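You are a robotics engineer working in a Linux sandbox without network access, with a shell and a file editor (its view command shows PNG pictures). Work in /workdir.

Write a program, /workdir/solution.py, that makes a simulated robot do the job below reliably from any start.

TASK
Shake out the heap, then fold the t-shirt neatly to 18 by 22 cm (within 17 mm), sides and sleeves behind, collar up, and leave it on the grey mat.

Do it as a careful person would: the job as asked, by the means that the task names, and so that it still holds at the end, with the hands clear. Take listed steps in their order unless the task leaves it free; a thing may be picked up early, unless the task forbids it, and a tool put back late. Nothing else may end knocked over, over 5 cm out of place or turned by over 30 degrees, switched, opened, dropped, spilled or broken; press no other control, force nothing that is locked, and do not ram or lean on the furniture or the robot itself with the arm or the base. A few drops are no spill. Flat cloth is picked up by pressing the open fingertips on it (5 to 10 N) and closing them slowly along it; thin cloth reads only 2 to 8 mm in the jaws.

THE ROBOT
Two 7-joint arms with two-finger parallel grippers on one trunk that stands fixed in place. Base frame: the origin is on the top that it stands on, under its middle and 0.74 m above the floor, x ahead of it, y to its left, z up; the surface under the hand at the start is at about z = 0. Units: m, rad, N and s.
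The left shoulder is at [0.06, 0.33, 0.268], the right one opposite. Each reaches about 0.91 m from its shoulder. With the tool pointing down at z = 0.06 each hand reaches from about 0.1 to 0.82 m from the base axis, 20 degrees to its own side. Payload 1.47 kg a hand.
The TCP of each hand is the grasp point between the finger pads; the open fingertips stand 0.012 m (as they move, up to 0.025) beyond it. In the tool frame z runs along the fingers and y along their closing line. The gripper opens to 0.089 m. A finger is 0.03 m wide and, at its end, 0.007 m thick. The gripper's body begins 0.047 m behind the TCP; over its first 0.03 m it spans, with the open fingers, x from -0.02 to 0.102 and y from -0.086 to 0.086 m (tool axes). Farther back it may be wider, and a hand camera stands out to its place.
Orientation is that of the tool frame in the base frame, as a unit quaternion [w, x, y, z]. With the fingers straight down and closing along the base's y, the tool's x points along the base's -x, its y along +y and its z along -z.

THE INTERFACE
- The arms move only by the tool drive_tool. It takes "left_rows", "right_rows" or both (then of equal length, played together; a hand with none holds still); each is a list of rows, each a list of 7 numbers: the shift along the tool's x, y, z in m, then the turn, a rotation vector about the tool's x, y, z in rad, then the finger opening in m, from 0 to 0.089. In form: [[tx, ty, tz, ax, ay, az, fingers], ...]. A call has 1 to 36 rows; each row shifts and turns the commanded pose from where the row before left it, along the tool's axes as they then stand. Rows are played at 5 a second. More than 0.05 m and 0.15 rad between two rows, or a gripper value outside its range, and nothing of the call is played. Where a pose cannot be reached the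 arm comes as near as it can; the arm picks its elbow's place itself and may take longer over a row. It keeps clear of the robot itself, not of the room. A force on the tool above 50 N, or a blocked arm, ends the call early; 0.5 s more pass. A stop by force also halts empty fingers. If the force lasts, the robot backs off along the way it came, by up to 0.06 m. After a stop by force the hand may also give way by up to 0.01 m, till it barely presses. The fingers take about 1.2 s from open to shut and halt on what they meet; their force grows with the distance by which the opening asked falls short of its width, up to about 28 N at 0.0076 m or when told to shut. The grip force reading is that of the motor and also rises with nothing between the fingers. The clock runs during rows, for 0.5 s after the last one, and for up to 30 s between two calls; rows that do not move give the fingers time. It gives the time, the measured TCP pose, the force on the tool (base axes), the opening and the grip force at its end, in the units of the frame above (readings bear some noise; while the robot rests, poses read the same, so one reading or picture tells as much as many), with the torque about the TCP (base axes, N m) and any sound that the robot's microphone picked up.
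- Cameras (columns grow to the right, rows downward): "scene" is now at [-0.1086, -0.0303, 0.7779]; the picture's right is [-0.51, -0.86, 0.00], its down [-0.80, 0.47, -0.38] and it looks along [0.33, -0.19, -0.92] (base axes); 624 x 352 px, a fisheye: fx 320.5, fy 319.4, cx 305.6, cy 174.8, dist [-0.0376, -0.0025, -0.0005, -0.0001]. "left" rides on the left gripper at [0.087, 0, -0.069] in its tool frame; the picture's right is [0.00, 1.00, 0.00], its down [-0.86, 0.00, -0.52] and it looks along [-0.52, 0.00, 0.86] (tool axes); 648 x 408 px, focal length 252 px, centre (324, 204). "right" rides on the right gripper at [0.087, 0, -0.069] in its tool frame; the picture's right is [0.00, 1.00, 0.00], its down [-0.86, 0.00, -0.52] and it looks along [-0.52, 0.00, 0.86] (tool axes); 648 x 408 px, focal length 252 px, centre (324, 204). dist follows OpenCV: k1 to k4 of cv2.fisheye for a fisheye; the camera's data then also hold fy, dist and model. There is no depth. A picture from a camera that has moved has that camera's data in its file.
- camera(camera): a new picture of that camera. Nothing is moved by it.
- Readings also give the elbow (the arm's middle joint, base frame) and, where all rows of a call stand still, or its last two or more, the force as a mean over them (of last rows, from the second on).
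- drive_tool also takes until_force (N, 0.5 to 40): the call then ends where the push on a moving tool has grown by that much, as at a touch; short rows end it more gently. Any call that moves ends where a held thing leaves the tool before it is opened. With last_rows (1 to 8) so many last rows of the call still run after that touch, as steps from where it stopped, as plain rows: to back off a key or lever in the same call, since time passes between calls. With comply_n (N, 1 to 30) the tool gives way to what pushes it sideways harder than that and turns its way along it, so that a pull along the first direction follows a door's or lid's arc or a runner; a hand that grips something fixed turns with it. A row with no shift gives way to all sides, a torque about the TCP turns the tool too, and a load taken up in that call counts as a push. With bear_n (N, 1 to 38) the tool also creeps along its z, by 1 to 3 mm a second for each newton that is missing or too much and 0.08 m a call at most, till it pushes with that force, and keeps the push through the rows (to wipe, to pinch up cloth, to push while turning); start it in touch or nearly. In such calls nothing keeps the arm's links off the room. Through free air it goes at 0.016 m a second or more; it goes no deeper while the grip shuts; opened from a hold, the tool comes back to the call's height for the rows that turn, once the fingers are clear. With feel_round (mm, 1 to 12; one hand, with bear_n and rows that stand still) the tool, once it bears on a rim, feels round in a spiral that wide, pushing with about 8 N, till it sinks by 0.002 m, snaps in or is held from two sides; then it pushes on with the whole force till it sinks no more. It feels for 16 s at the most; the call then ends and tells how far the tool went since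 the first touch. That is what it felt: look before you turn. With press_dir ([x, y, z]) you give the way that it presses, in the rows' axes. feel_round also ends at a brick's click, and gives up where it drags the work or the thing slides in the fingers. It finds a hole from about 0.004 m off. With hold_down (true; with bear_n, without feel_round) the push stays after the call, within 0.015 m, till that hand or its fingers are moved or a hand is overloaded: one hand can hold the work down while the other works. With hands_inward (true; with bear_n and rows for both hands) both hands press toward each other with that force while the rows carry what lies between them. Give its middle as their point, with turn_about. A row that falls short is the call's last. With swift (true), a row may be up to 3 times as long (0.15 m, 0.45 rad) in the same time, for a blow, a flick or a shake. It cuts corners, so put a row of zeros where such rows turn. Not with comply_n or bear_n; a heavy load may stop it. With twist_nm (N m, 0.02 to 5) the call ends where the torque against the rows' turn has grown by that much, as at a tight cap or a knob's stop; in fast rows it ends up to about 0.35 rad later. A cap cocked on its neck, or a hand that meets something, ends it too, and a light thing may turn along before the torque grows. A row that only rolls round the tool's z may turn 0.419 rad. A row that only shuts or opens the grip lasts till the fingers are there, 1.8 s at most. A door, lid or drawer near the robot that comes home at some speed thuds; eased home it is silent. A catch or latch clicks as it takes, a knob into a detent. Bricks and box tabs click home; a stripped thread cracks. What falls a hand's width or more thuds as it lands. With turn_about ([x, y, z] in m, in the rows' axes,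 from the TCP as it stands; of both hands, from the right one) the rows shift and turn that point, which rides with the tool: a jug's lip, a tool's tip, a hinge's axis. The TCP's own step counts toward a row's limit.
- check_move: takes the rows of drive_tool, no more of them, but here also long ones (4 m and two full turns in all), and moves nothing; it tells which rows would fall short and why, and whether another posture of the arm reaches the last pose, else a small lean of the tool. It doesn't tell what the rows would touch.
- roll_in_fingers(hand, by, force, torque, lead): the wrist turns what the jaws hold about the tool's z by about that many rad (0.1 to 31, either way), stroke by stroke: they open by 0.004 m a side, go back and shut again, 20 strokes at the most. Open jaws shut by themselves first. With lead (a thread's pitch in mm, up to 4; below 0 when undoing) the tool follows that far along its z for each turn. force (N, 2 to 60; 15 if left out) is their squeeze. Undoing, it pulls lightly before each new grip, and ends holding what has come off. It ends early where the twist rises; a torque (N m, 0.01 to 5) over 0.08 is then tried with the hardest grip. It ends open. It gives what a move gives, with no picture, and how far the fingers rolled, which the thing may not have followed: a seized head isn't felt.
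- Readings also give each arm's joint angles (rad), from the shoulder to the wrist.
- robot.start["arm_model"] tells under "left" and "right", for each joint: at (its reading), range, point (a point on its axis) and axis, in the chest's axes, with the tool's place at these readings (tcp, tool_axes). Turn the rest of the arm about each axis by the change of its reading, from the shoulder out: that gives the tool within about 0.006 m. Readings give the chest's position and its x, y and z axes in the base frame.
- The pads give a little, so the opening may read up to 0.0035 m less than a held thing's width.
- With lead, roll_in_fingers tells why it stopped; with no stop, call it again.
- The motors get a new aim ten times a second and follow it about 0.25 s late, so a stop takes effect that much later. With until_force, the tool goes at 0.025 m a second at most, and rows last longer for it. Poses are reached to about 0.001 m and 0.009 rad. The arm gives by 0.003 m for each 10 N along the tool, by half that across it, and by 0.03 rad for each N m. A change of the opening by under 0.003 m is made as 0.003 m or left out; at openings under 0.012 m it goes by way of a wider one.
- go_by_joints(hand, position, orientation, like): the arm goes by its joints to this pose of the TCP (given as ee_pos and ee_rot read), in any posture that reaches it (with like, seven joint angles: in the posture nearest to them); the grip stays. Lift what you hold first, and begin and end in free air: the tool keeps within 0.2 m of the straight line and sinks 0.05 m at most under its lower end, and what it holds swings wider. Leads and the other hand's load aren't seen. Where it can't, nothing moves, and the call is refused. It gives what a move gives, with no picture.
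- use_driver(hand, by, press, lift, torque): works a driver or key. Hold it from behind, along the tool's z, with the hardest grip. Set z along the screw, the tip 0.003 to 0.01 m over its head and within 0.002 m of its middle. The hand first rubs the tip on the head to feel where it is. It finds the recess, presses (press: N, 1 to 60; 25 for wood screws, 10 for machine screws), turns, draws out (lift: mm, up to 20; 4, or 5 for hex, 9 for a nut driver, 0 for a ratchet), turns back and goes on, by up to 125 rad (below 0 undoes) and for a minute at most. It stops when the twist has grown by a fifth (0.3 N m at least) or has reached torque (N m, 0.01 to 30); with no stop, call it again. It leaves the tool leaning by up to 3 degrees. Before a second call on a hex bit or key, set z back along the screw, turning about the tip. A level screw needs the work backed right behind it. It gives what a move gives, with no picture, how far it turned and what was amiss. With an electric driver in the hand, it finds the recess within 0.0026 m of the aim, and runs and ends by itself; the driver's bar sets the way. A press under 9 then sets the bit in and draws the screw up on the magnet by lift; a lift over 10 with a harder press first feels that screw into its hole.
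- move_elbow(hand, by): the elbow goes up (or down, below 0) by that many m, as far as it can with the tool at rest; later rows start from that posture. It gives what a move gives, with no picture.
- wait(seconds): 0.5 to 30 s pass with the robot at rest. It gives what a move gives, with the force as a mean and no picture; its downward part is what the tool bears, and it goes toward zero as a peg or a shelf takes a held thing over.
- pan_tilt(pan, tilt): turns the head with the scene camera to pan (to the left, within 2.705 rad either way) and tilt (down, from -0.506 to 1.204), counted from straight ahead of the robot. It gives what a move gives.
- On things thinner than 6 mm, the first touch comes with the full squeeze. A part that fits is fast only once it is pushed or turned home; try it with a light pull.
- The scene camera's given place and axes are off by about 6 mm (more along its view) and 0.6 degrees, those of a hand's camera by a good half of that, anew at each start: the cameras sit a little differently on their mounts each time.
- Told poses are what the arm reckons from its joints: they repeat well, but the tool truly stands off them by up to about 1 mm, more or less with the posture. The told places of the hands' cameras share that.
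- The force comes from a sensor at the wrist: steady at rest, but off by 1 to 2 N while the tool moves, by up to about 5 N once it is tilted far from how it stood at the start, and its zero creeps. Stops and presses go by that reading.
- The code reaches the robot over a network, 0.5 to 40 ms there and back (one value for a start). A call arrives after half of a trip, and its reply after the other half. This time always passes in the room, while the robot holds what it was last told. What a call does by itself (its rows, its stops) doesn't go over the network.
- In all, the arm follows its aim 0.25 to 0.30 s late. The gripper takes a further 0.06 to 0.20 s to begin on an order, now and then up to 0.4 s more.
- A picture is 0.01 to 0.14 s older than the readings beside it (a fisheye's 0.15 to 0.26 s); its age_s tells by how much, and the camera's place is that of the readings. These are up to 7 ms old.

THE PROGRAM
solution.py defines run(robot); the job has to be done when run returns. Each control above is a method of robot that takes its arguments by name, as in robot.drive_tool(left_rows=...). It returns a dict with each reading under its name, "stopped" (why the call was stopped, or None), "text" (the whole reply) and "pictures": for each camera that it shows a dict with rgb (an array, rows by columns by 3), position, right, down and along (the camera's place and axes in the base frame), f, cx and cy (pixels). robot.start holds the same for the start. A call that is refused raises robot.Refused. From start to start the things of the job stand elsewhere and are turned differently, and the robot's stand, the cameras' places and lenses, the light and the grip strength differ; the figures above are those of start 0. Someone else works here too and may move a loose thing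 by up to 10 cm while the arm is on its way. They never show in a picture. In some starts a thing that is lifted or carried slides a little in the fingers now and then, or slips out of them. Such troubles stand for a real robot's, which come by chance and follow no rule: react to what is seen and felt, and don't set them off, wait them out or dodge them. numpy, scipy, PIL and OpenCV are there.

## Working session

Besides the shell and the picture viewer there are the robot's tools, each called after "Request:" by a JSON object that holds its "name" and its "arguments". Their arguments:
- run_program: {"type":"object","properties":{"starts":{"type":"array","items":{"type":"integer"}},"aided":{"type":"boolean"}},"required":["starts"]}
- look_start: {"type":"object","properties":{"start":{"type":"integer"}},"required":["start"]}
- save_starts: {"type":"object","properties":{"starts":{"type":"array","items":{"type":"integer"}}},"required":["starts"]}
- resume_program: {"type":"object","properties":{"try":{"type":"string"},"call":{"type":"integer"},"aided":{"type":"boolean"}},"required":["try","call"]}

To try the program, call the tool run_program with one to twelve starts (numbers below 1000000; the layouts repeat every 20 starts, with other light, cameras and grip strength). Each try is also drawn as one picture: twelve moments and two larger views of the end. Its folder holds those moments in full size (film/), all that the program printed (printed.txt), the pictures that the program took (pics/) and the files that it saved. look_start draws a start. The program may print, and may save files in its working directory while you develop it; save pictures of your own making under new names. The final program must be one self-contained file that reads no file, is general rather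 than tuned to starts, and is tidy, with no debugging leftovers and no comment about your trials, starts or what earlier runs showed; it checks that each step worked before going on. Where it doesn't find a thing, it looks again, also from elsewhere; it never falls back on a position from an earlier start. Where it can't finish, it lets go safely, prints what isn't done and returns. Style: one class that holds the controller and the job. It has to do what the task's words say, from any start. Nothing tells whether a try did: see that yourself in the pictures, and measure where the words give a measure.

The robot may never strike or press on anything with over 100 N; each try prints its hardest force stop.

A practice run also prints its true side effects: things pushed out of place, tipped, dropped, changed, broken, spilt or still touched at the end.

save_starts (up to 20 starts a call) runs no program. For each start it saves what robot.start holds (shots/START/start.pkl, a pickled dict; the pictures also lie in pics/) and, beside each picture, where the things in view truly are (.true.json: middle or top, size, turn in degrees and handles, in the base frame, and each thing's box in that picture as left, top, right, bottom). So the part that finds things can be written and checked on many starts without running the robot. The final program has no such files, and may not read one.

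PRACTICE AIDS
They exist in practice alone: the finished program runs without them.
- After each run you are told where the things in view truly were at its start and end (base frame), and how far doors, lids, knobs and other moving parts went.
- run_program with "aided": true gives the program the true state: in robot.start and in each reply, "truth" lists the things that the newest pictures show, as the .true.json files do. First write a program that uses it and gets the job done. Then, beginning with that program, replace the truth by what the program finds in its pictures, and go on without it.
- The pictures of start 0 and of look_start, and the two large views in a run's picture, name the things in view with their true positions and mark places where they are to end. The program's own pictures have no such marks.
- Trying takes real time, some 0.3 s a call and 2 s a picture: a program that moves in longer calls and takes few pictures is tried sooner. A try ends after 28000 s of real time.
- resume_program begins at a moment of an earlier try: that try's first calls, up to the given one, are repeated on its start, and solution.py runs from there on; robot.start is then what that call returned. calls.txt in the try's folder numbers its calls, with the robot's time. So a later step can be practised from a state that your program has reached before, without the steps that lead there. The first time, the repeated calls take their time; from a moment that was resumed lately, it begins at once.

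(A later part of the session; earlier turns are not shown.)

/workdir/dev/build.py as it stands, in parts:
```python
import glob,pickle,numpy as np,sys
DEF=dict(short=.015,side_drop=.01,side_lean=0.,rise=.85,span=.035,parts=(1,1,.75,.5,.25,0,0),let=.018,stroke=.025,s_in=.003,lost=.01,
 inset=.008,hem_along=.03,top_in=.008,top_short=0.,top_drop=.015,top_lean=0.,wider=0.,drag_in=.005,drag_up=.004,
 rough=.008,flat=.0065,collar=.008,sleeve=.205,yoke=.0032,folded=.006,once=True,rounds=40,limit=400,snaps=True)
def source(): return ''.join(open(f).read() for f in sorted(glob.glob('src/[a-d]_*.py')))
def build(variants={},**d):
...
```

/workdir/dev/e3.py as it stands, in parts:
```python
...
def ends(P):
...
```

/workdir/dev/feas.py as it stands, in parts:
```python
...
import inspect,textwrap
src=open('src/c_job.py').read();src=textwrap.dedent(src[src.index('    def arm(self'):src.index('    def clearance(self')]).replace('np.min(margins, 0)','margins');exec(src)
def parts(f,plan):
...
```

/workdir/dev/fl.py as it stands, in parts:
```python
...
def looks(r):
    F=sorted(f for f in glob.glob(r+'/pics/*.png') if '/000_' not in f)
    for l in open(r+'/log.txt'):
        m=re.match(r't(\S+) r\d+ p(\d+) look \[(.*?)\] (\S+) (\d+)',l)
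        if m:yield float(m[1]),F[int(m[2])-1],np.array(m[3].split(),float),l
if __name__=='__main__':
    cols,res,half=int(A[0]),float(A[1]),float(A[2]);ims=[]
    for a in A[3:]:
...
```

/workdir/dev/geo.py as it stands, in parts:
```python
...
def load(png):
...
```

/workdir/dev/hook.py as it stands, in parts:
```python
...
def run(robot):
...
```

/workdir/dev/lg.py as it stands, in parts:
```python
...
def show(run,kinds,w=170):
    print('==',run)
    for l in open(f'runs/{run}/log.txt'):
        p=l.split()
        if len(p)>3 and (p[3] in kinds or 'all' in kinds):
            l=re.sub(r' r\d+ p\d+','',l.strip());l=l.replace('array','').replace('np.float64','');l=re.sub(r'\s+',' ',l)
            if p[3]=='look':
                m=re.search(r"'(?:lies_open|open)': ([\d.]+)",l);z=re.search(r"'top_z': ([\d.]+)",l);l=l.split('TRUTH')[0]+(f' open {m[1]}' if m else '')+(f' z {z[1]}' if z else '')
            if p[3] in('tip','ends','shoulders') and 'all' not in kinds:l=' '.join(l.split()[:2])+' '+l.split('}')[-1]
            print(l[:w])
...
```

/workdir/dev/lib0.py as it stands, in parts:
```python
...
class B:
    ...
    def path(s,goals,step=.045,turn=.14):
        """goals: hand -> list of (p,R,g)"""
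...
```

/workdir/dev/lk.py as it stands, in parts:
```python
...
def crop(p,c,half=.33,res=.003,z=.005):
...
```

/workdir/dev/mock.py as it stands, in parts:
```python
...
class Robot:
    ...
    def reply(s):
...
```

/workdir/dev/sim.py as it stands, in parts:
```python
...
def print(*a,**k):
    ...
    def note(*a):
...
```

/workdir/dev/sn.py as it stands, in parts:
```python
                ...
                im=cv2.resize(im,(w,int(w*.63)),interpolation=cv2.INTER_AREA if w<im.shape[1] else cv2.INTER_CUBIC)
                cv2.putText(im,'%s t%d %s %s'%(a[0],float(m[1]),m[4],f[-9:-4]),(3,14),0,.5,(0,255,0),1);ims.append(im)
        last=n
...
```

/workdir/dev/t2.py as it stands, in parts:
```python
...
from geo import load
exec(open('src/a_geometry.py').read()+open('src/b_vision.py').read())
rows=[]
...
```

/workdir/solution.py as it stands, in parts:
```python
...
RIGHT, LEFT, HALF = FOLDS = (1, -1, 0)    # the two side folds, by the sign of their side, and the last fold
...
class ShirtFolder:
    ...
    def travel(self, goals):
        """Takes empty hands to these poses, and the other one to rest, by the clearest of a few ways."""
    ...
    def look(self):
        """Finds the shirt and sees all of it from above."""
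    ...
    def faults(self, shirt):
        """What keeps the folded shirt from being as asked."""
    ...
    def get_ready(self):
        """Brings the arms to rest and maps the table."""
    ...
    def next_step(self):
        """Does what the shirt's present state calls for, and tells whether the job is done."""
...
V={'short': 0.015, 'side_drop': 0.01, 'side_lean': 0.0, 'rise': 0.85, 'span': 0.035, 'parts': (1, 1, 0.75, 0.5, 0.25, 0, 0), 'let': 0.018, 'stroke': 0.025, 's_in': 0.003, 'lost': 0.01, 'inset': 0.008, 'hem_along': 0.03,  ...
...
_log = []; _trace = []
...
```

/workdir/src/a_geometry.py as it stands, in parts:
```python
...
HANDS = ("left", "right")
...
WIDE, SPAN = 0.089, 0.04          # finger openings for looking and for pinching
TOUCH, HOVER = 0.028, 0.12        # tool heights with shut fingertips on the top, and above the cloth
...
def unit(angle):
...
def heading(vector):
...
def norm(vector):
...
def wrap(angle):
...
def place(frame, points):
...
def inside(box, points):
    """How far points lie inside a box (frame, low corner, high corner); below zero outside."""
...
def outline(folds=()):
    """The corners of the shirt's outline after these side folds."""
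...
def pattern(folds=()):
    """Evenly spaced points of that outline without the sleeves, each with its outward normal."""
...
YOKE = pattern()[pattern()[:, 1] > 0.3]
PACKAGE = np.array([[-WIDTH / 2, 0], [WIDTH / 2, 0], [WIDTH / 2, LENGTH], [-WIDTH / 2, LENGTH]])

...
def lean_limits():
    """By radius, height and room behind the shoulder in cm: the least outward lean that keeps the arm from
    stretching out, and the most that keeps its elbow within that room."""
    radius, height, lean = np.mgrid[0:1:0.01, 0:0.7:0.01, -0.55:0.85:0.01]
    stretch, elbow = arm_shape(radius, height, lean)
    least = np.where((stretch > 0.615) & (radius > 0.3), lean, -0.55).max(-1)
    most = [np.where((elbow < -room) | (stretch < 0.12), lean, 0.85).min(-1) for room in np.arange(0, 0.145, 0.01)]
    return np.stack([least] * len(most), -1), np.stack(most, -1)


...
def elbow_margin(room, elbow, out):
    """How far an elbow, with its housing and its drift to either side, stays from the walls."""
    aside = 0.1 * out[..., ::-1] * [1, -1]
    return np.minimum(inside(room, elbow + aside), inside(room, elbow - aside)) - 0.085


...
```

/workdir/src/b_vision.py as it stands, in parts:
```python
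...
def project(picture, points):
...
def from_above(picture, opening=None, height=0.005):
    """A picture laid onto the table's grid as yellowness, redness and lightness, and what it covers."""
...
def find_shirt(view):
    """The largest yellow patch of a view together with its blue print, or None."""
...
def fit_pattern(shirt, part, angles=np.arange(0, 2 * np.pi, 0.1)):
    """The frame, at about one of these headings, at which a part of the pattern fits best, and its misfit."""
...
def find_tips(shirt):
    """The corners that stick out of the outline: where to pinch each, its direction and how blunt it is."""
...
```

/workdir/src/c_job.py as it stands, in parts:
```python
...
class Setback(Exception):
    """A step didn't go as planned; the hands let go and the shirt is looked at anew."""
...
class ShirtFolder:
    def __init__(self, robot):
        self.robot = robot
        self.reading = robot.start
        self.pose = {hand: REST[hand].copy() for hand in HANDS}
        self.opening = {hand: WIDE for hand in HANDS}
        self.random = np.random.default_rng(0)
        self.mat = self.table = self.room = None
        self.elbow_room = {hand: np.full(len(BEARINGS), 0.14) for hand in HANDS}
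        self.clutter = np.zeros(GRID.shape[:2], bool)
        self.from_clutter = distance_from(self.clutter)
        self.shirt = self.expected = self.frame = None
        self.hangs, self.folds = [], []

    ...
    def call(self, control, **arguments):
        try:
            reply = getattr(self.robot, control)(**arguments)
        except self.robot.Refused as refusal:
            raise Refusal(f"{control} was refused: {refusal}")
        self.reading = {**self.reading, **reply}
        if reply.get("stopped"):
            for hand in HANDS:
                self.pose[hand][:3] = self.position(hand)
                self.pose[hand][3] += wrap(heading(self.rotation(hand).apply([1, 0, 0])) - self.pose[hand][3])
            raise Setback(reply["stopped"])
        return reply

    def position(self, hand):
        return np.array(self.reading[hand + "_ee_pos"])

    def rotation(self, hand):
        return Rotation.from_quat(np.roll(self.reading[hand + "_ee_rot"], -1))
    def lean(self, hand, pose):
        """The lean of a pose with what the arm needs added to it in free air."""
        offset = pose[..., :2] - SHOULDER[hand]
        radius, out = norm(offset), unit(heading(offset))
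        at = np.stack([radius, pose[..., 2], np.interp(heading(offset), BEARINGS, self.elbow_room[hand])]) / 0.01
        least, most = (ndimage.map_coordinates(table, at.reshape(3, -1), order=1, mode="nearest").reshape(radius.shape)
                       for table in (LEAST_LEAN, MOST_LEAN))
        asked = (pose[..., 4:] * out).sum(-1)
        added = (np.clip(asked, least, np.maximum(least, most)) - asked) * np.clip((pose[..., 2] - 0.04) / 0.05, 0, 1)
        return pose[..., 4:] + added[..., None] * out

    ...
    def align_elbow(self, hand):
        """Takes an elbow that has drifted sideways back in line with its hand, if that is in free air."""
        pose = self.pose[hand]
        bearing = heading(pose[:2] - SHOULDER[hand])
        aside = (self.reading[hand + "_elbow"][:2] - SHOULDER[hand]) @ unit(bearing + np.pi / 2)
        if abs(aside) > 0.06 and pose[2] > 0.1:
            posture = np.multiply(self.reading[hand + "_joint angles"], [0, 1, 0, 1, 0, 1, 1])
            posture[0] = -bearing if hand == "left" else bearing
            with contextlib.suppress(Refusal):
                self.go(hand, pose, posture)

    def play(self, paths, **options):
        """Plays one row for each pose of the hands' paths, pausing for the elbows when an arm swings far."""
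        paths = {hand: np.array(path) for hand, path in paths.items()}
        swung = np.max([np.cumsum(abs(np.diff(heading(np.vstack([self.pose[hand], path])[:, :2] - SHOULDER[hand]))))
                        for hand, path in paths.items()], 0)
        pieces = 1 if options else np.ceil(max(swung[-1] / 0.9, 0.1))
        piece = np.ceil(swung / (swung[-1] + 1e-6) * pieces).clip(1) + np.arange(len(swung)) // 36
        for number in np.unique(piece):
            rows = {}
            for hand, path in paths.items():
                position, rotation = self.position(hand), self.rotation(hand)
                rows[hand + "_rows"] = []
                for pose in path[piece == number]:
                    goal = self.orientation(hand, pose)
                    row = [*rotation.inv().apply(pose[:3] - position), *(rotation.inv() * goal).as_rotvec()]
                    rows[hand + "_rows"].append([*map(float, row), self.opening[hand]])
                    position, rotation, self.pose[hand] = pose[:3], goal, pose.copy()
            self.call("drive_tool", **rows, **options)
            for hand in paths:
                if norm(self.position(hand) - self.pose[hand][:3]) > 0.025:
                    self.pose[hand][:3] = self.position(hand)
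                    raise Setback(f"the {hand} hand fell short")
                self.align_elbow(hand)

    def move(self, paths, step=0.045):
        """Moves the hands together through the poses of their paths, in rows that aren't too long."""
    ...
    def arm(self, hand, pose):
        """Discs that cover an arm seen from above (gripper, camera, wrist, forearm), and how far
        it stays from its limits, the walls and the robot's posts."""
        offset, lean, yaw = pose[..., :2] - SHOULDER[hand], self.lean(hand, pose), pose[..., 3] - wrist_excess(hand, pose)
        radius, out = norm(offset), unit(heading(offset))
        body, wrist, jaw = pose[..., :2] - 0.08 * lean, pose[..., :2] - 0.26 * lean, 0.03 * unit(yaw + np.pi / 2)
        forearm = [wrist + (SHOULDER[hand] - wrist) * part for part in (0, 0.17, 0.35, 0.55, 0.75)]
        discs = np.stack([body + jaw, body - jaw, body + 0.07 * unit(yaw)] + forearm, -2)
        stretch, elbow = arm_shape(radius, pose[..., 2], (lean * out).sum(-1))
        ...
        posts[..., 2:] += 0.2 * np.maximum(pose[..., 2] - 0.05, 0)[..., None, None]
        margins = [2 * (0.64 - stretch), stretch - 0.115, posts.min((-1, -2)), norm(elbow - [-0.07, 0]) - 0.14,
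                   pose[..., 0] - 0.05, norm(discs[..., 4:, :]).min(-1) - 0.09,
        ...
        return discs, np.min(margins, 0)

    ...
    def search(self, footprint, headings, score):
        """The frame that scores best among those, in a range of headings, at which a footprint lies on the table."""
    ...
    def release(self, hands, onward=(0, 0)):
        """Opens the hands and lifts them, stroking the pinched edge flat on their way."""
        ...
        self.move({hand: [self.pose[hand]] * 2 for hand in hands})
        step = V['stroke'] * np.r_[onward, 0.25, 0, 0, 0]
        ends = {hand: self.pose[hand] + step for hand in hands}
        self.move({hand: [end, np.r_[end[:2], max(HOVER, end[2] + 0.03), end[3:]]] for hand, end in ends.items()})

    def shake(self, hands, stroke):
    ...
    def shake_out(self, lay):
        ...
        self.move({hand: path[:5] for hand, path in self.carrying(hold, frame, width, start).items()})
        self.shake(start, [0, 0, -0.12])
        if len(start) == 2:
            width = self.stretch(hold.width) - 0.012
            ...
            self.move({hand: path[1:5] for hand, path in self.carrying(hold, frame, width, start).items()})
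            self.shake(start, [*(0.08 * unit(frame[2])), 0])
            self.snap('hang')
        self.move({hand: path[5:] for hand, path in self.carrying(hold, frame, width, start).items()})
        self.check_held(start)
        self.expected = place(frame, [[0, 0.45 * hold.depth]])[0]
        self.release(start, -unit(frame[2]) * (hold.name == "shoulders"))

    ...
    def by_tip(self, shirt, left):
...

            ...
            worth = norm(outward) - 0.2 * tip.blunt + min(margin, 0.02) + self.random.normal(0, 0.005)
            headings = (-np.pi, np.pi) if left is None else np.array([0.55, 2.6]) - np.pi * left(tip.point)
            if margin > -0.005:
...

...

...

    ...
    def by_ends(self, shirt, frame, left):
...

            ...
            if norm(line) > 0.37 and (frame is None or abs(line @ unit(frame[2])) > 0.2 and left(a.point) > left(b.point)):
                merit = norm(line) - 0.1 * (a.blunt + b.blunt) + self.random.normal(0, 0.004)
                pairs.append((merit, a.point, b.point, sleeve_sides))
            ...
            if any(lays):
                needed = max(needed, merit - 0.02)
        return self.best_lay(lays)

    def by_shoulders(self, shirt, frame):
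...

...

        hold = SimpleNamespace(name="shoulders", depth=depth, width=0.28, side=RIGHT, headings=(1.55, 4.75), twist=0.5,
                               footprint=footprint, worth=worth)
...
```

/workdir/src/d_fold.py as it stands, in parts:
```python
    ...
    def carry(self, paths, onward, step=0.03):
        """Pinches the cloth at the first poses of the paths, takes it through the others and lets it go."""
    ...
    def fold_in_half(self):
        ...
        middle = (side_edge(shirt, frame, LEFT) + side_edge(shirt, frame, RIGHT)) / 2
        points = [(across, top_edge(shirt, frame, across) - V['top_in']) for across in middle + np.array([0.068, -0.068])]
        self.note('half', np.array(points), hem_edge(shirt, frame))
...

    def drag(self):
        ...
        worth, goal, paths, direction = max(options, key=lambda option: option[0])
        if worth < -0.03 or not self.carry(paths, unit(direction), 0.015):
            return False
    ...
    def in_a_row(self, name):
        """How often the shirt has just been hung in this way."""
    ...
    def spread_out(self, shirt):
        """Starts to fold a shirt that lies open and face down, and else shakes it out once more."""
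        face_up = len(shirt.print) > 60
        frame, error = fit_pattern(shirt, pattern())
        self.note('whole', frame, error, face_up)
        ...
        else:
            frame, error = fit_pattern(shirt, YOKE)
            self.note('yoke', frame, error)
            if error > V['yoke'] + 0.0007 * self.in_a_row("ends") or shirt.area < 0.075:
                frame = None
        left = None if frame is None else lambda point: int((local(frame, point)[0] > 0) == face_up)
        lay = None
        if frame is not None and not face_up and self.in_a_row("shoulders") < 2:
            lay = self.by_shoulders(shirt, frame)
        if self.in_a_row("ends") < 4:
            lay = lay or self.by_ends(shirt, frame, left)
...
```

View /workdir/pics/s.png

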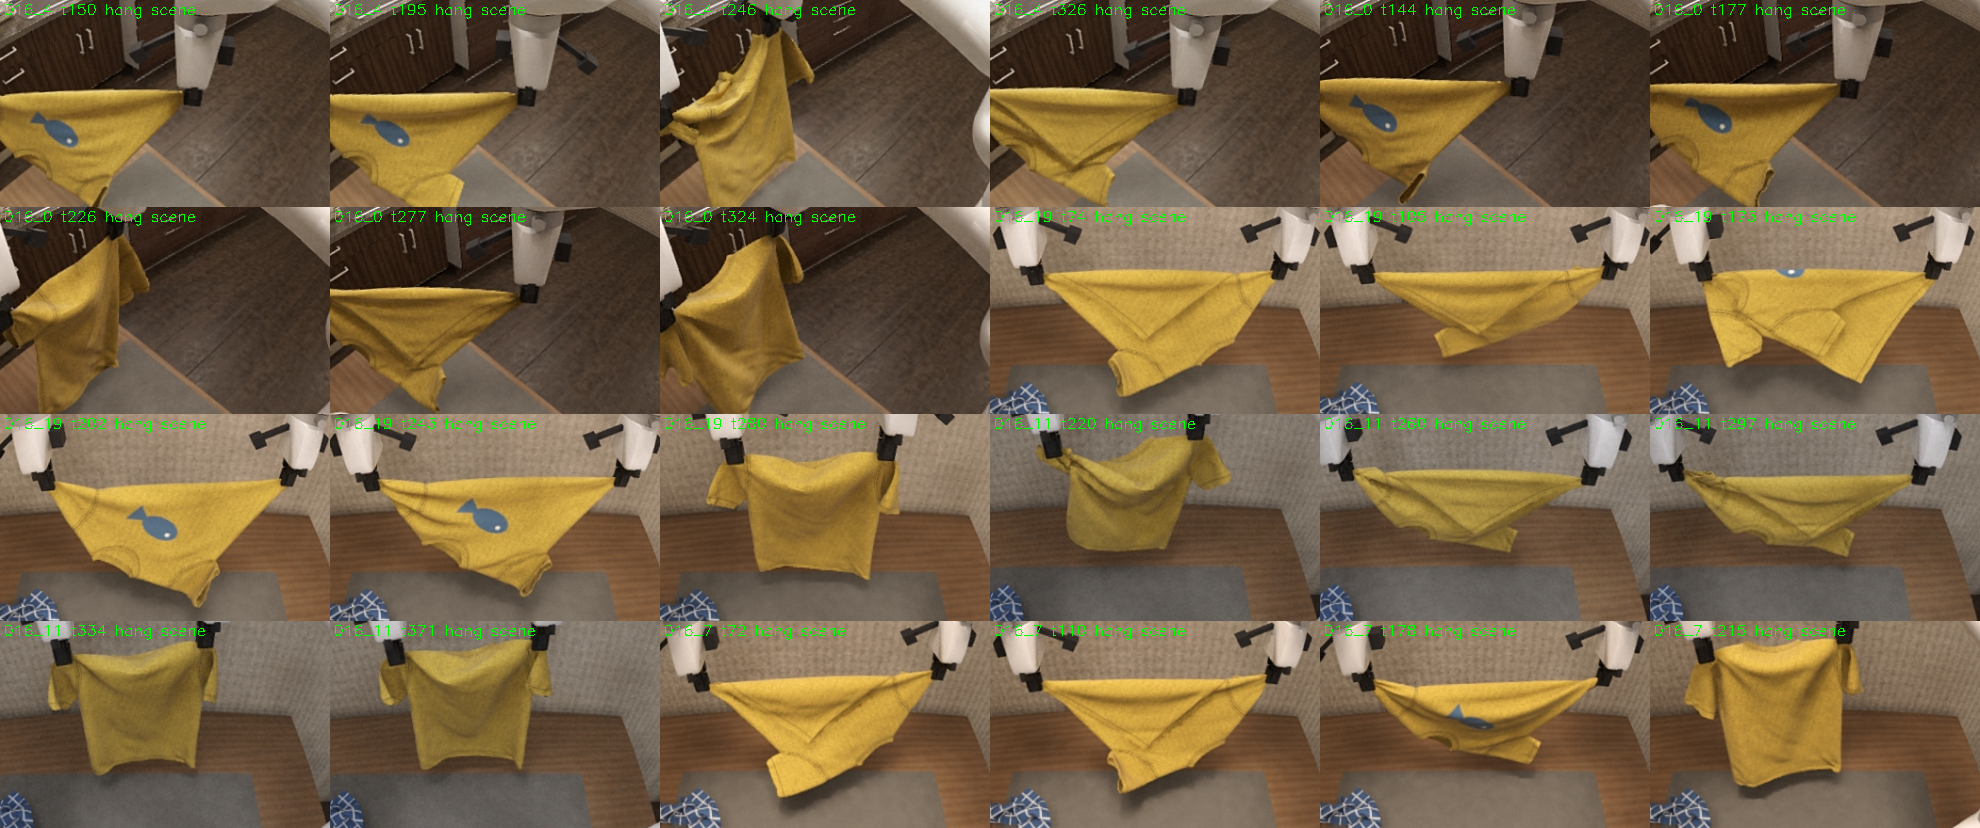

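```bash
cd /workdir && cat > dev/pr.py <<'E'
import sys;B=sys.argv[1:];sys.argv=sys.argv[:1]
exec(open('dev/fl.py').read().split("if __name__=='__main__':\n    cols")[0])
ims=[]
for r in sorted(glob.glob(f'runs/{B[0]}_start*')):
    L=open(r+'/log.txt').read().split('\n')
    for t,f,c,l in looks(r):
        prev=[x for x in L[:L.index(l.rstrip('\n'))] if len(x.split())>3 and x.split()[3] in('tip','ends','shoulders','setback','side','half')]
        if not prev or prev[-1].split()[3]!='ends':continue
        p=load(f);s=find_shirt(from_above(p,WIDE))
        if not s.whole:continue
        fr,e=fit_pattern(s,YOKE)
        if e<.003:continue
        T=find_tips(s);P=sorted(((norm(a.point-b.point),a,b) for a,b in itertools.combinations(T,2)),key=lambda x:-x[0])
        res=.003;im=crop(p,c,.31,res);px=lambda q:tuple(np.int32((c+.31-q)/res)[::-1].tolist())
        for (d,a,b),col in list(zip(P,[(0,0,255),(255,0,0),(0,200,0)]))[::-1]:cv2.line(im,px(a.point),px(b.point),col,1)
        cv2.putText(im,'%s t%d y%.0f a%.0f'%(r.split('start')[1],t,e*1e4,s.area*1e3),(3,14),0,.45,(0,255,0),1)
        cv2.putText(im,' '.join('%.0f/%.0f'%(x[0]*1e3,100*(x[1].blunt+x[2].blunt)) for x in P[:3]),(3,im.shape[0]-5),0,.45,(255,255,255),1);ims.append(im)
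cols=9
while len(ims)%cols:ims.append(ims[0]*0)
cv2.imwrite('pics/s.png',np.vstack([np.hstack(ims[j:j+cols]) for j in range(0,len(ims),cols)]))
E
python3 dev/pr.py 016
```

```text
(no output)
```

View /workdir/pics/s.png

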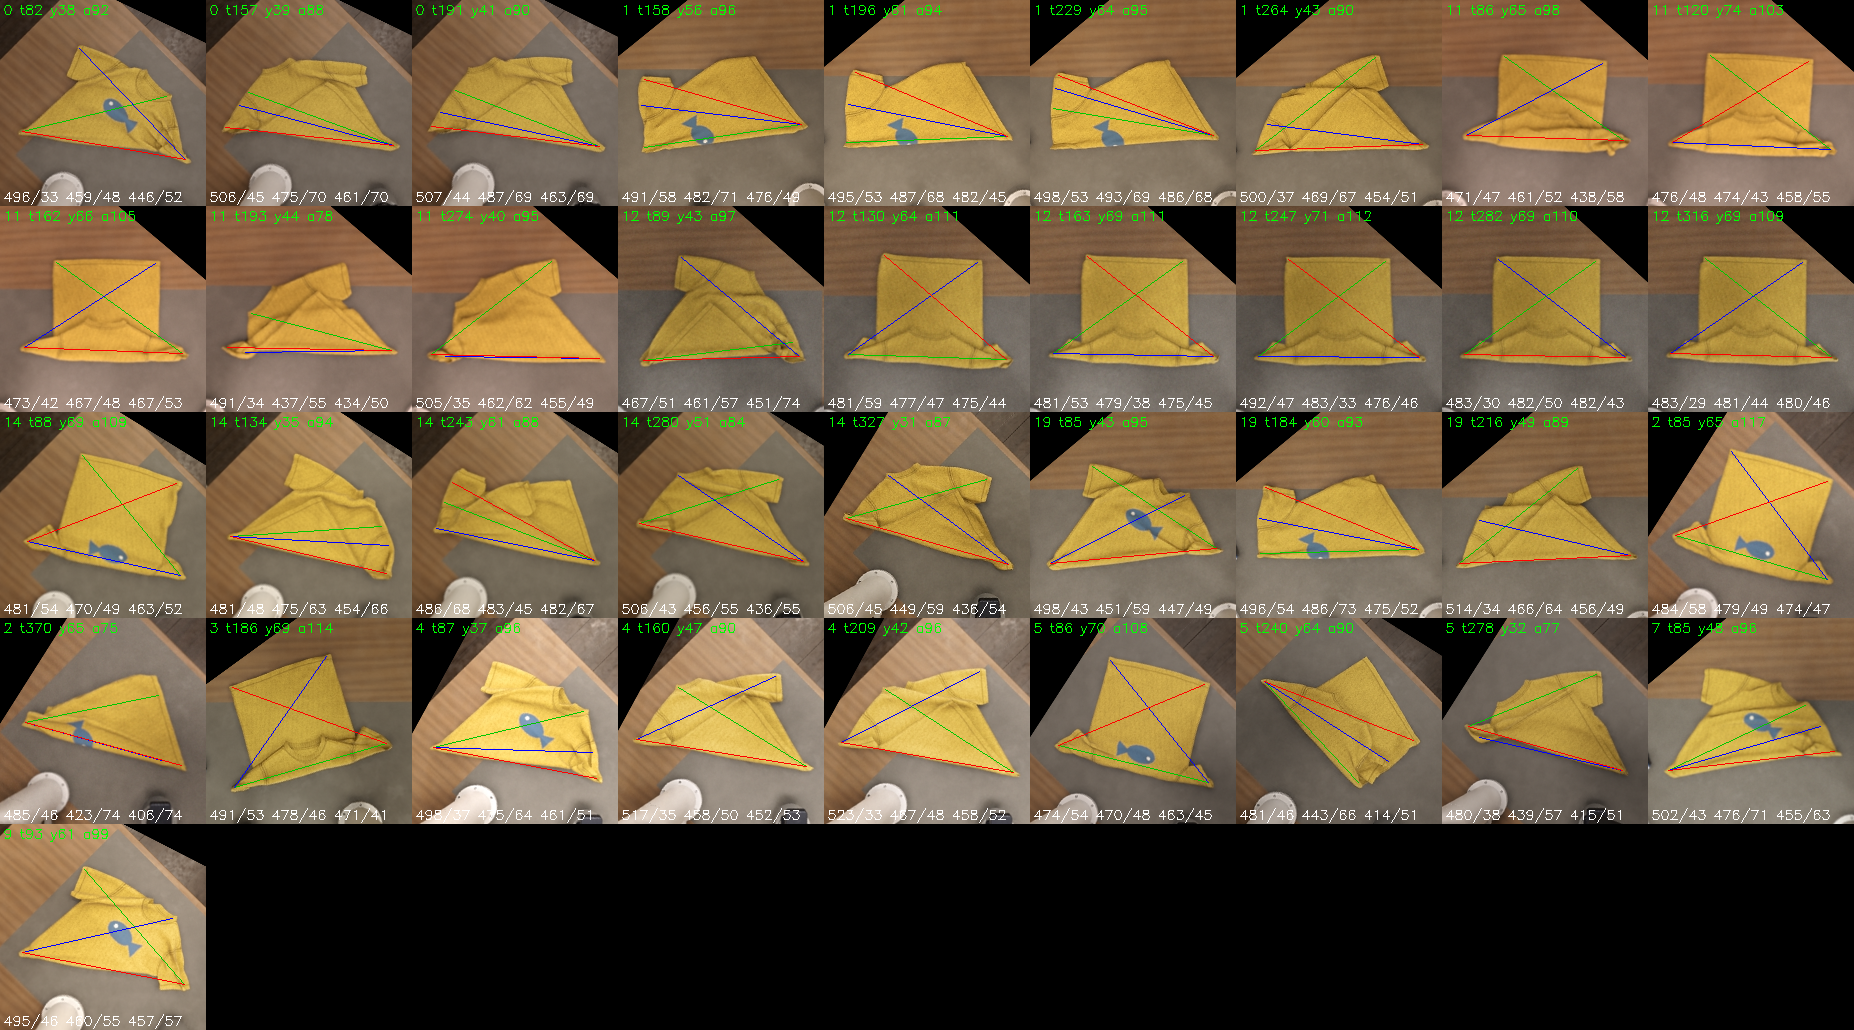

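```bash
cd /workdir && cat > dev/sl.py <<'E'
# sl.py run... : every open shirt, in its own frame (upper half)
import sys;B=sys.argv[1:];sys.argv=sys.argv[:1]
exec(open('dev/fl.py').read().split("if __name__=='__main__':\n    cols")[0])
ims=[];res=float(B[1])
for r in sorted(sum([glob.glob('runs/'+b.replace('_','_start')) for b in B[2:]],[])):
    L=open(r+'/log.txt').read().split('\n')
    for t,f,c,l in looks(r):
        i=L.index(l.rstrip('\n'))
        if len(L)<i+3 or ' spread ' not in L[i+2]:continue
        fr=np.array(re.search(r'\[(.*?)\]',L[i+1])[1].split(),float)
        g=np.stack(np.meshgrid(np.arange(-.27,.27,res),np.arange(.46,.17,-res)),-1);w=place(fr,g.reshape(-1,2)).reshape(g.shape)
        p=load(f);im=cv2.remap(p['rgb'],project(p,np.dstack([w,w[...,0]*0+.005])),None,cv2.INTER_CUBIC)[...,::-1].copy()
        cv2.polylines(im,[np.int32((outline()-[-.27,.46])*[1,-1]/res)],True,(255,0,0),1)
        nx=[x.split()[3] for x in L[i+1:i+12] if len(x.split())>3 and x.split()[3] in('tip','ends','shoulders','side','sleeve')][:1]
        cv2.putText(im,'%s t%d %s'%(r[5:].replace('start',''),t,nx),(3,14),0,.5,(0,255,0),1);ims.append(im)
cols=int(B[0])
while len(ims)%cols:ims.append(ims[0]*0)
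cv2.imwrite('pics/s.png',np.vstack([np.hstack(ims[j:j+cols]) for j in range(0,len(ims),cols)]))
E
python3 dev/sl.py 3 .00085 '016_*'
```

```text
(no output)
```

View /workdir/pics/s.png

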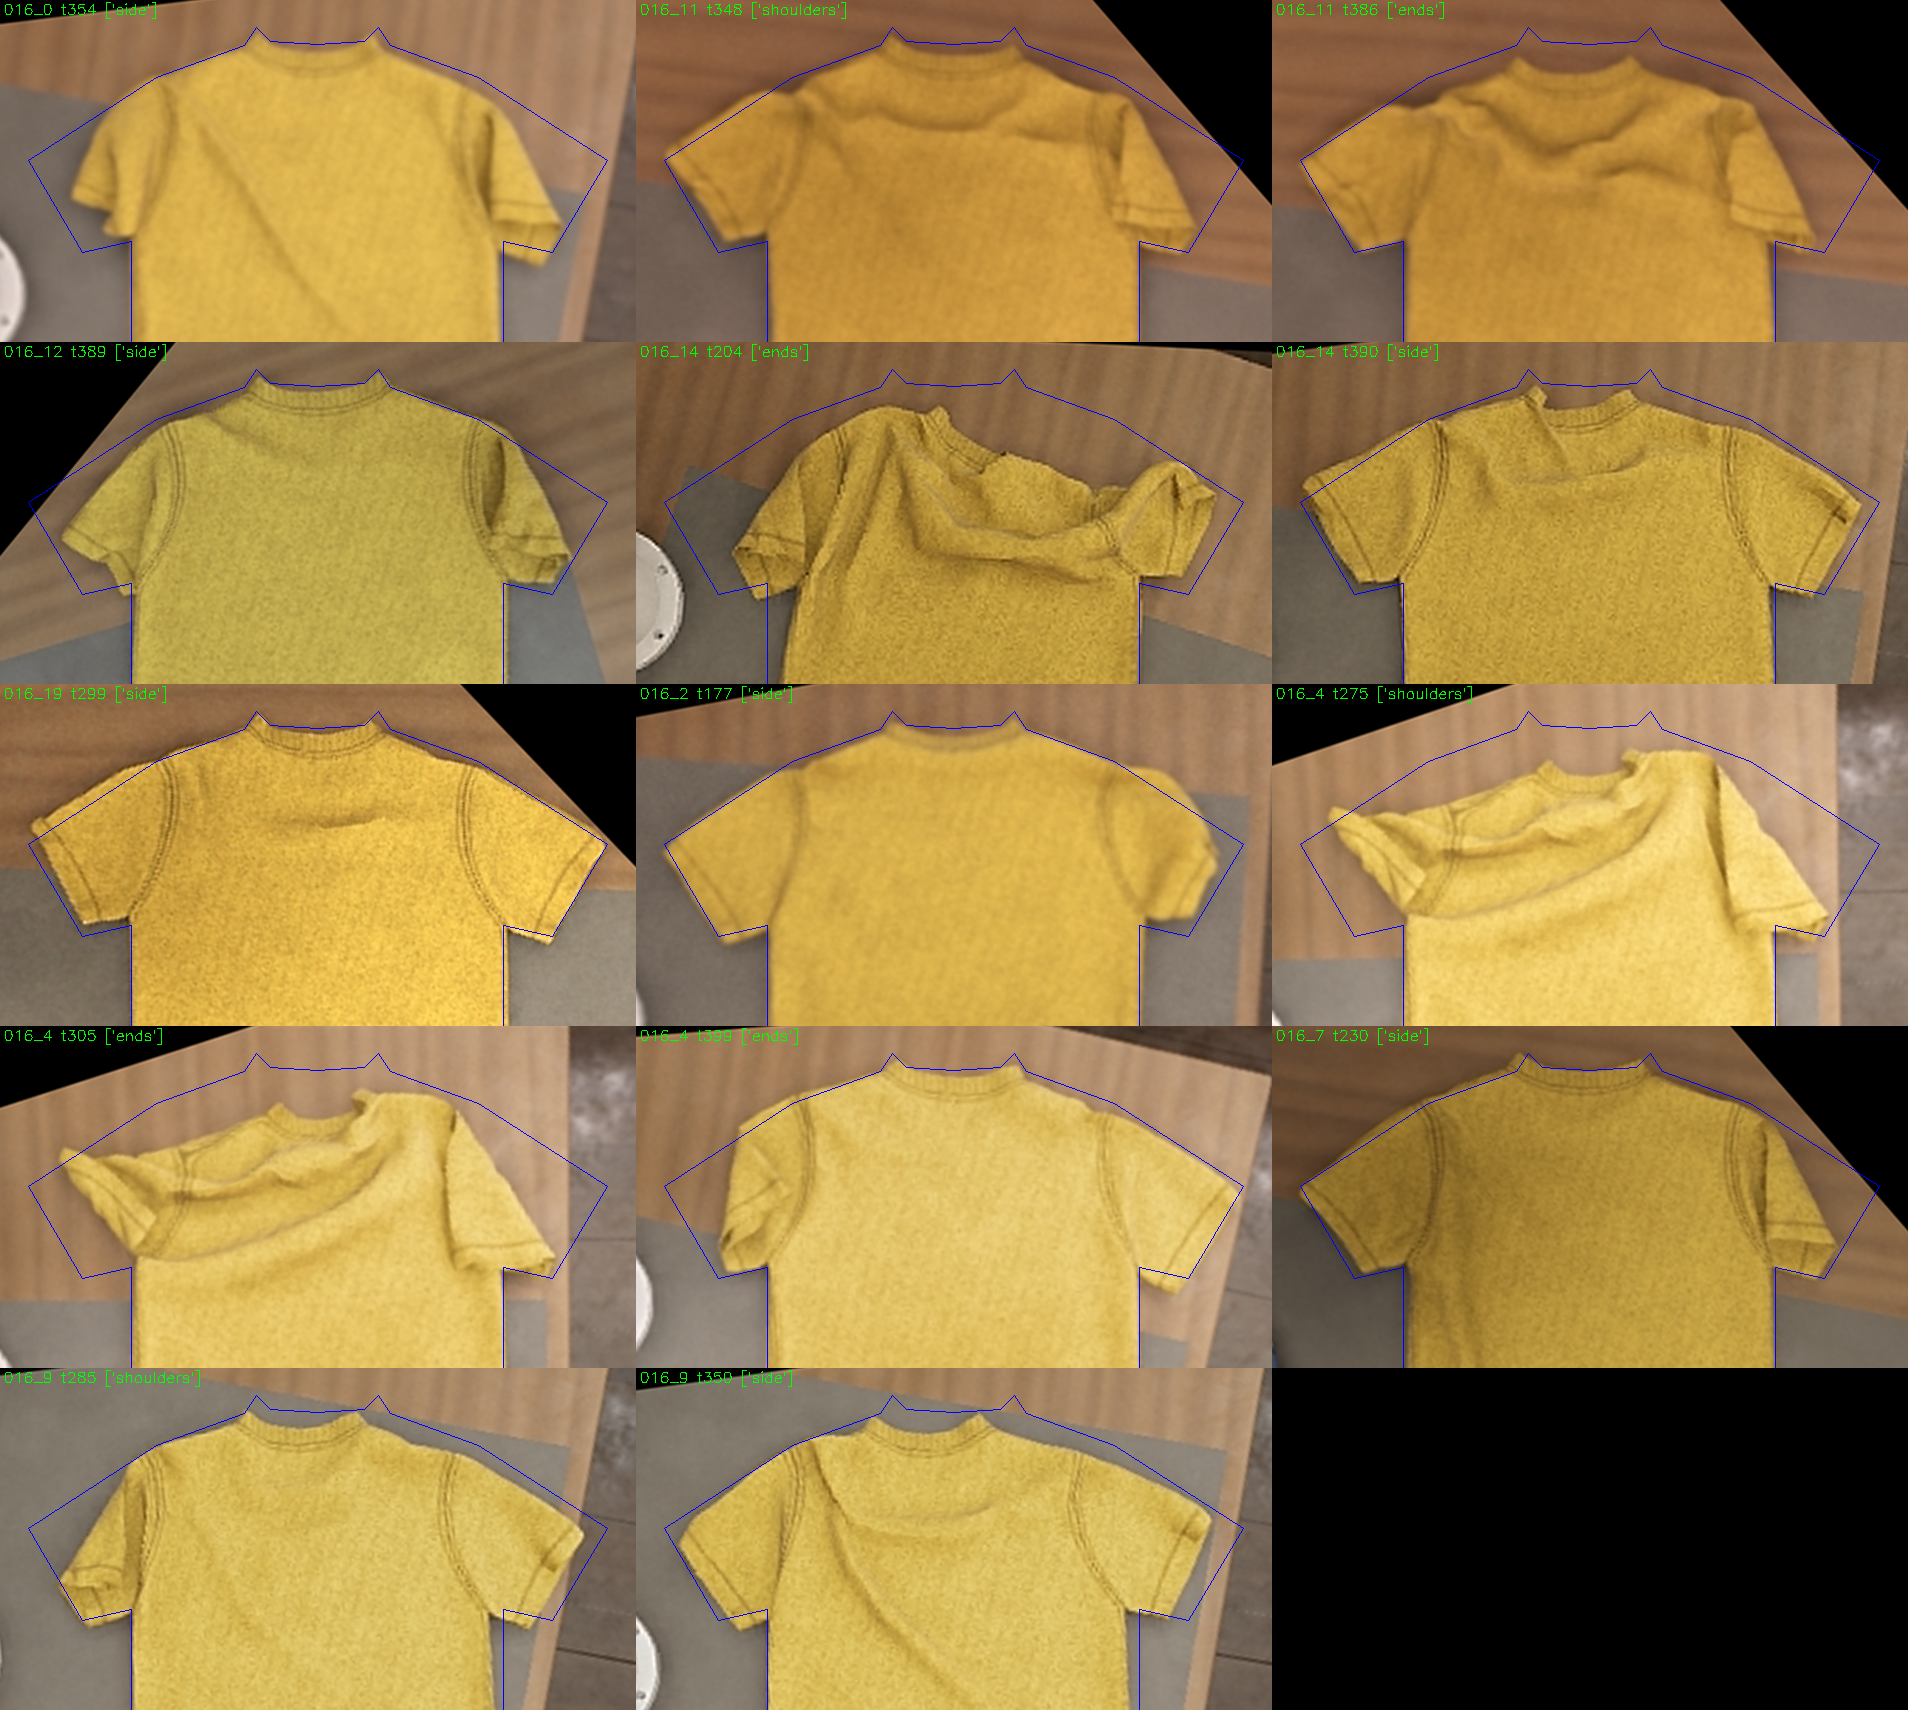

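```bash
cd /workdir && python3 - <<'E'
def sub(p,*prs):
    s=open(p).read()
    for a,b in zip(prs[::2],prs[1::2]):
        assert s.count(a)==1,(a,s.count(a))
        s=s.replace(a,b)
    open(p,'w').write(s)
open('dev/ed.py','w').write('''def sub(p,*prs):
    p={'a':'src/a_geometry.py','b':'src/b_vision.py','c':'src/c_job.py','d':'src/d_fold.py'}.get(p,p)
    s=open(p).read()
    for a,b in zip(prs[::2],prs[1::2]):
        assert s.count(a)==1,(a,s.count(a))
        s=s.replace(a,b)
    open(p,'w').write(s)
''')
sub('src/a_geometry.py',
"(elbow < -room) | (stretch < 0.12)","(elbow < -room) | (stretch < 0.145)",
"""    aside = 0.1 * out[..., ::-1] * [1, -1]
    return np.minimum(inside(room, elbow + aside), inside(room, elbow - aside)) - 0.085""",
"""    housing, aside = elbow - 0.035 * out, 0.08 * out[..., ::-1] * [1, -1]
    return np.minimum(inside(room, housing + aside), inside(room, housing - aside)) - 0.09""",
"PACKAGE = np","HEM = pattern()[pattern()[:, 1] < 0.17]\nPACKAGE = np")
sub('src/c_job.py',
"np.clip((pose[..., 2] - 0.04) / 0.05, 0, 1)","np.clip((pose[..., 2] - 0.035) / 0.025, 0, 1)",
"stretch - 0.115,","stretch - 0.135,",
"if abs(aside) > 0.06 and pose[2] > 0.1:","if abs(aside) > 0.05 and pose[2] > 0.1:",
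"""                if norm(self.position(hand) - self.pose[hand][:3]) > 0.025:
                    self.pose[hand][:3] = self.position(hand)
                    raise Setback(f"the {hand} hand fell short")
                self.align_elbow(hand)
""","""                if norm(self.position(hand) - self.pose[hand][:3]) > 0.025:
                    self.halted("an arm fell short of its aim")
            for hand in paths:
                self.align_elbow(hand)
""",
"""        if reply.get("stopped"):
            for hand in HANDS:
                self.pose[hand][:3] = self.position(hand)
                self.pose[hand][3] += wrap(heading(self.rotation(hand).apply([1, 0, 0])) - self.pose[hand][3])
            raise Setback(reply["stopped"])
        return reply
""","""        if reply.get("stopped"):
            self.halted(reply["stopped"])
        return reply

    def halted(self, reason):
        \"\"\"Takes note of where the hands stand after a move that ended early, and gives the step up.\"\"\"
        for hand in HANDS:
            self.pose[hand][:3] = self.position(hand)
            self.pose[hand][3] += wrap(heading(self.rotation(hand).apply([1, 0, 0])) - self.pose[hand][3])
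        raise Setback(reason)
""",
"""        self.shake(start, [0, 0, -0.12])
""","""        if hold.name != "shoulders" or V['sh_up']:
            self.shake(start, [0, 0, -0.12])
""",
"""            self.shake(start, [*(0.08 * unit(frame[2])), 0])
            self.snap('hang')
""","""            if V['sh_side'] if hold.name == "shoulders" else V['en_side']:
                self.shake(start, [*(0.08 * unit(frame[2])), 0])
            self.call("wait", seconds=V['settle'])
            self.snap('hang')
""",
"""        self.release(start, -unit(frame[2]) * (hold.name == "shoulders"))""","""        self.last_held = frame[:2]
        self.release(start)""",
"        self.shirt = self.expected = self.frame = None\n","        self.shirt = self.expected = self.frame = self.last_held = None\n",
"""            headings = (-np.pi, np.pi) if left is None""","""            if self.in_a_row("tip"):
                worth += 0.5 * norm(tip.point - self.last_held)
            headings = (-np.pi, np.pi) if left is None""",
"merit = norm(line) - 0.1 * (a.blunt + b.blunt) + self.random.normal(0, 0.004)","merit = norm(line) - 0.03 * (a.blunt + b.blunt) + self.random.normal(0, 0.003)",
"needed = max(needed, merit - 0.02)","needed = max(needed, merit - (0 if frame is None else 0.02))",
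"depth=depth, width=0.28,","depth=depth, width=V['sh_width'],",
"""        self.move({hand: [end, np.r_[end[:2], max(HOVER, end[2] + 0.03), end[3:]]] for hand, end in ends.items()})""",
"""        self.move({hand: [end, np.r_[end[:2], max(HOVER, end[2] + 0.03), end[3:]]] for hand, end in ends.items()})""",
"step = V['stroke'] * np.r_[onward, 0.25, 0, 0, 0]","step = V['stroke'] * np.r_[onward, 0.25 * norm(np.array(onward)), 0, 0, 0]",
)
sub('src/d_fold.py',
"middle + np.array([0.068, -0.068])","middle + V['top_x'] * np.array([1, -1])",
"self.carry(paths, unit(direction), 0.015)","self.carry(paths, (0, 0), 0.015)",
"""            frame, error = fit_pattern(shirt, YOKE)
            self.note('yoke', frame, error)
            if error > V['yoke'] + 0.0007 * self.in_a_row("ends") or shirt.area < 0.075:
                frame = None
""","""            frame, error = fit_pattern(shirt, YOKE)
            self.note('yoke', frame, error)
            if error > (0.005 if face_up else V['yoke'] + 0.0005 * self.in_a_row("ends")) or shirt.area < 0.075:
                frame, error = fit_pattern(shirt, HEM)
                self.note('hem', frame, error)
                by_yoke = False
                if error > V['hem'] or shirt.area < 0.09:
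                    frame = None
""",
"""        face_up = len(shirt.print) > 60
""","""        face_up, by_yoke = len(shirt.print) > 60, True
""",
"""frame is not None and not face_up and self.in_a_row("shoulders") < 2""","""by_yoke and not face_up and self.in_a_row("shoulders") < V['relays']""",
)
s=open('dev/build.py').read()
s=s.replace("short=.015,side_drop=.01","short=.025,side_drop=.02").replace("yoke=.0032,","yoke=.0028,hem=.004,top_x=.078,sh_up=True,sh_side=True,en_side=True,settle=1.,sh_width=.28,relays=3,")
open('dev/build.py','w').write(s)
E
cat > /tmp/h.py <<'E'
import sys;B=sys.argv[1:];sys.argv=sys.argv[:1]
exec(open('dev/fl.py').read().split("if __name__=='__main__':\n    cols")[0])
for r in sorted(glob.glob(f'runs/016_start*')):
    o=[]
    for t,f,c,l in looks(r):
        s=find_shirt(from_above(load(f),WIDE))
        if s.whole and .085<s.area<.122:o.append('t%d a%.0f h%.0f'%(t,s.area*1e3,fit_pattern(s,HEM)[1]*1e4))
    print(r[5:],' | '.join(o),flush=True)
E
python3 /tmp/h.py; grep -n -E ' 36[0-9]\.' runs/016_start19/calls.txt
```

```text
016_start0 t82 a92 h68 | t157 a88 h70 | t191 a90 h72 | t288 a96 h72 | t370 a106 h50 | t388 a107 h51
016_start1 t88 a95 h70 | t158 a96 h50 | t196 a94 h50 | t229 a95 h51 | t264 a90 h70
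016_start11 t86 a98 h20 | t120 a103 h17 | t162 a105 h18 | t233 a104 h67 | t274 a95 h59 | t307 a96 h72
016_start12 t89 a97 h71 | t130 a111 h18 | t163 a111 h18 | t192 a92 h48 | t216 a92 h51 | t247 a112 h19 | t282 a110 h22 | t316 a109 h21 | t355 a91 h69
016_start14 t88 a109 h22 | t134 a94 h72 | t243 a88 h51 | t327 a87 h67
016_start19 t85 a95 h71 | t115 a100 h74 | t184 a93 h51 | t216 a89 h69 | t255 a91 h67
016_start2 t85 a117 h22 | t122 a94 h68 | t204 a107 h45 | t224 a107 h46
016_start3 t186 a114 h23
016_start4 t87 a96 h72 | t160 a90 h68 | t209 a96 h69 | t336 a102 h75
016_start5 t86 a108 h25 | t131 a92 h69 | t240 a90 h28 | t388 a87 h70
016_start7 t85 a96 h73 | t121 a100 h75 | t192 a94 h68 | t260 a108 h49
016_start9 t93 a99 h77 | t136 a104 h71 | t376 a107 h52 | t399 a114 h49
191:191 362.1 s drive_tool
192:192 362.1 s camera
193:193 367.4 s drive_tool
194:194 367.4 s camera
195:195 367.5 s camera
196:196 368.7 s drive_tool
```

```bash
cd /workdir && sed -i 's/hem=.004,/hem=.0035,/' dev/build.py && cat > dev/e8.py <<'E'
import sys;sys.path.insert(0,'dev')
from build import build
v=eval('dict(%s)'%' '.join(sys.argv[1:]))
build({},**dict(dict(limit=9999,folds=[1,-1],head=0.),**v))
open('solution.py','a').write('''
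def _exp(self):
    self.note('variant',%r)
    self.get_ready()
    self.folds=list(V['folds']);self.frame=np.array([.17,0,V['head']]);self.hangs=['shoulders']
    try:
        for _ in range(V.get('steps',5)):
            if HALF in self.folds:
                print(self.faults(self.look()),_log[-2][:80],self.truth['top_z'])
                self.opening={h:WIDE for h in HANDS};self.travel({'left':np.r_[self.shirt.middle+[-.03,0],.22,0,0,0]});self.snap('close','left')
                break
            self.next_step()
    except Setback as e:
        print(e);self.note('setback',e)
    print([l.split('held')[1][:130] for l in _log if ' held ' in l])
ShirtFolder.run=_exp
'''%v)
E
python3 dev/e8.py "top_in=.012,top_lean=.4,top_drop=.01"
```

```text
(no output)
```

Request:
{"name": "resume_program", "arguments": {"try": "016_start19", "call": 191, "aided": true}}

```text
start 19: the program ran to its end; ended at 417 s after 35 calls; force stops 0; side effects: tee is still touched; picture: runs/018_start19/film.png
truly, at the start (base frame, m): grey mat top [0.195, 0.02, 0.0], turned -90.0 degrees; yellow t-shirt middle [0.349, -0.516, 0.032], its own corners (two of the hem, then the upper outer ends) [[0.365, -0.438, 0.001], [0.353, -0.51, 0.001], [0.239, -0.535, 0.001], [0.437, -0.484, 0.001]], the middle of its top edge [0.303, -0.59, 0.005], 21% lying open
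truly, at the end (base frame, m): grey mat top [0.195, 0.02, 0.0], turned -90.0 degrees; yellow t-shirt middle [0.308, 0.039, 0.014], its own corners (two of the hem, then the upper outer ends) [[0.204, -0.003, 0.018], [0.211, 0.055, 0.017], [0.309, -0.014, 0.021], [0.292, -0.009, 0.008]], the middle of its top edge [0.24, 0.043, 0.042], 25% lying open; tea towel middle [0.296, 0.433, 0.017], its own corners [[0.334, 0.561, 0.001], [0.306, 0.468, 0.001], [0.186, 0.341, 0.001], [0.399, 0.377, 0.001]], 30% lying open
an arm fell short of its aim
[" [('l', 0.0044, array([0.217, 0.071, 0.029]), [1.7, 1.2, 6.5]), ('r', 0.0028, array([0.531, 0.077, 0.028]), [-1.7, 0.2, 6.0])]", " [('l', 0.0044, array([0.229, 0.118, 0.03 ]), [0.8, -0.1, 0.5]), ('r', 0.0028, array([0.542, 0.163, 0.028]), [-1.3, -1.0, 1.9])]", " [('r', 0.002, array([0.604, 0.001, 0.028]), [-1.2, -0.5, 5.9]), ('l', 0.0088, array([0.587, 0.157, 0.029]), [0.1, -0.5, 5.3])]"]
t416.6 r2195 p16 setback an arm fell short of its aim t416.6 r2195 p16 end
```

```bash
cd /workdir; ls -d runs/01[89]*
```

```text
runs/018_start19
```

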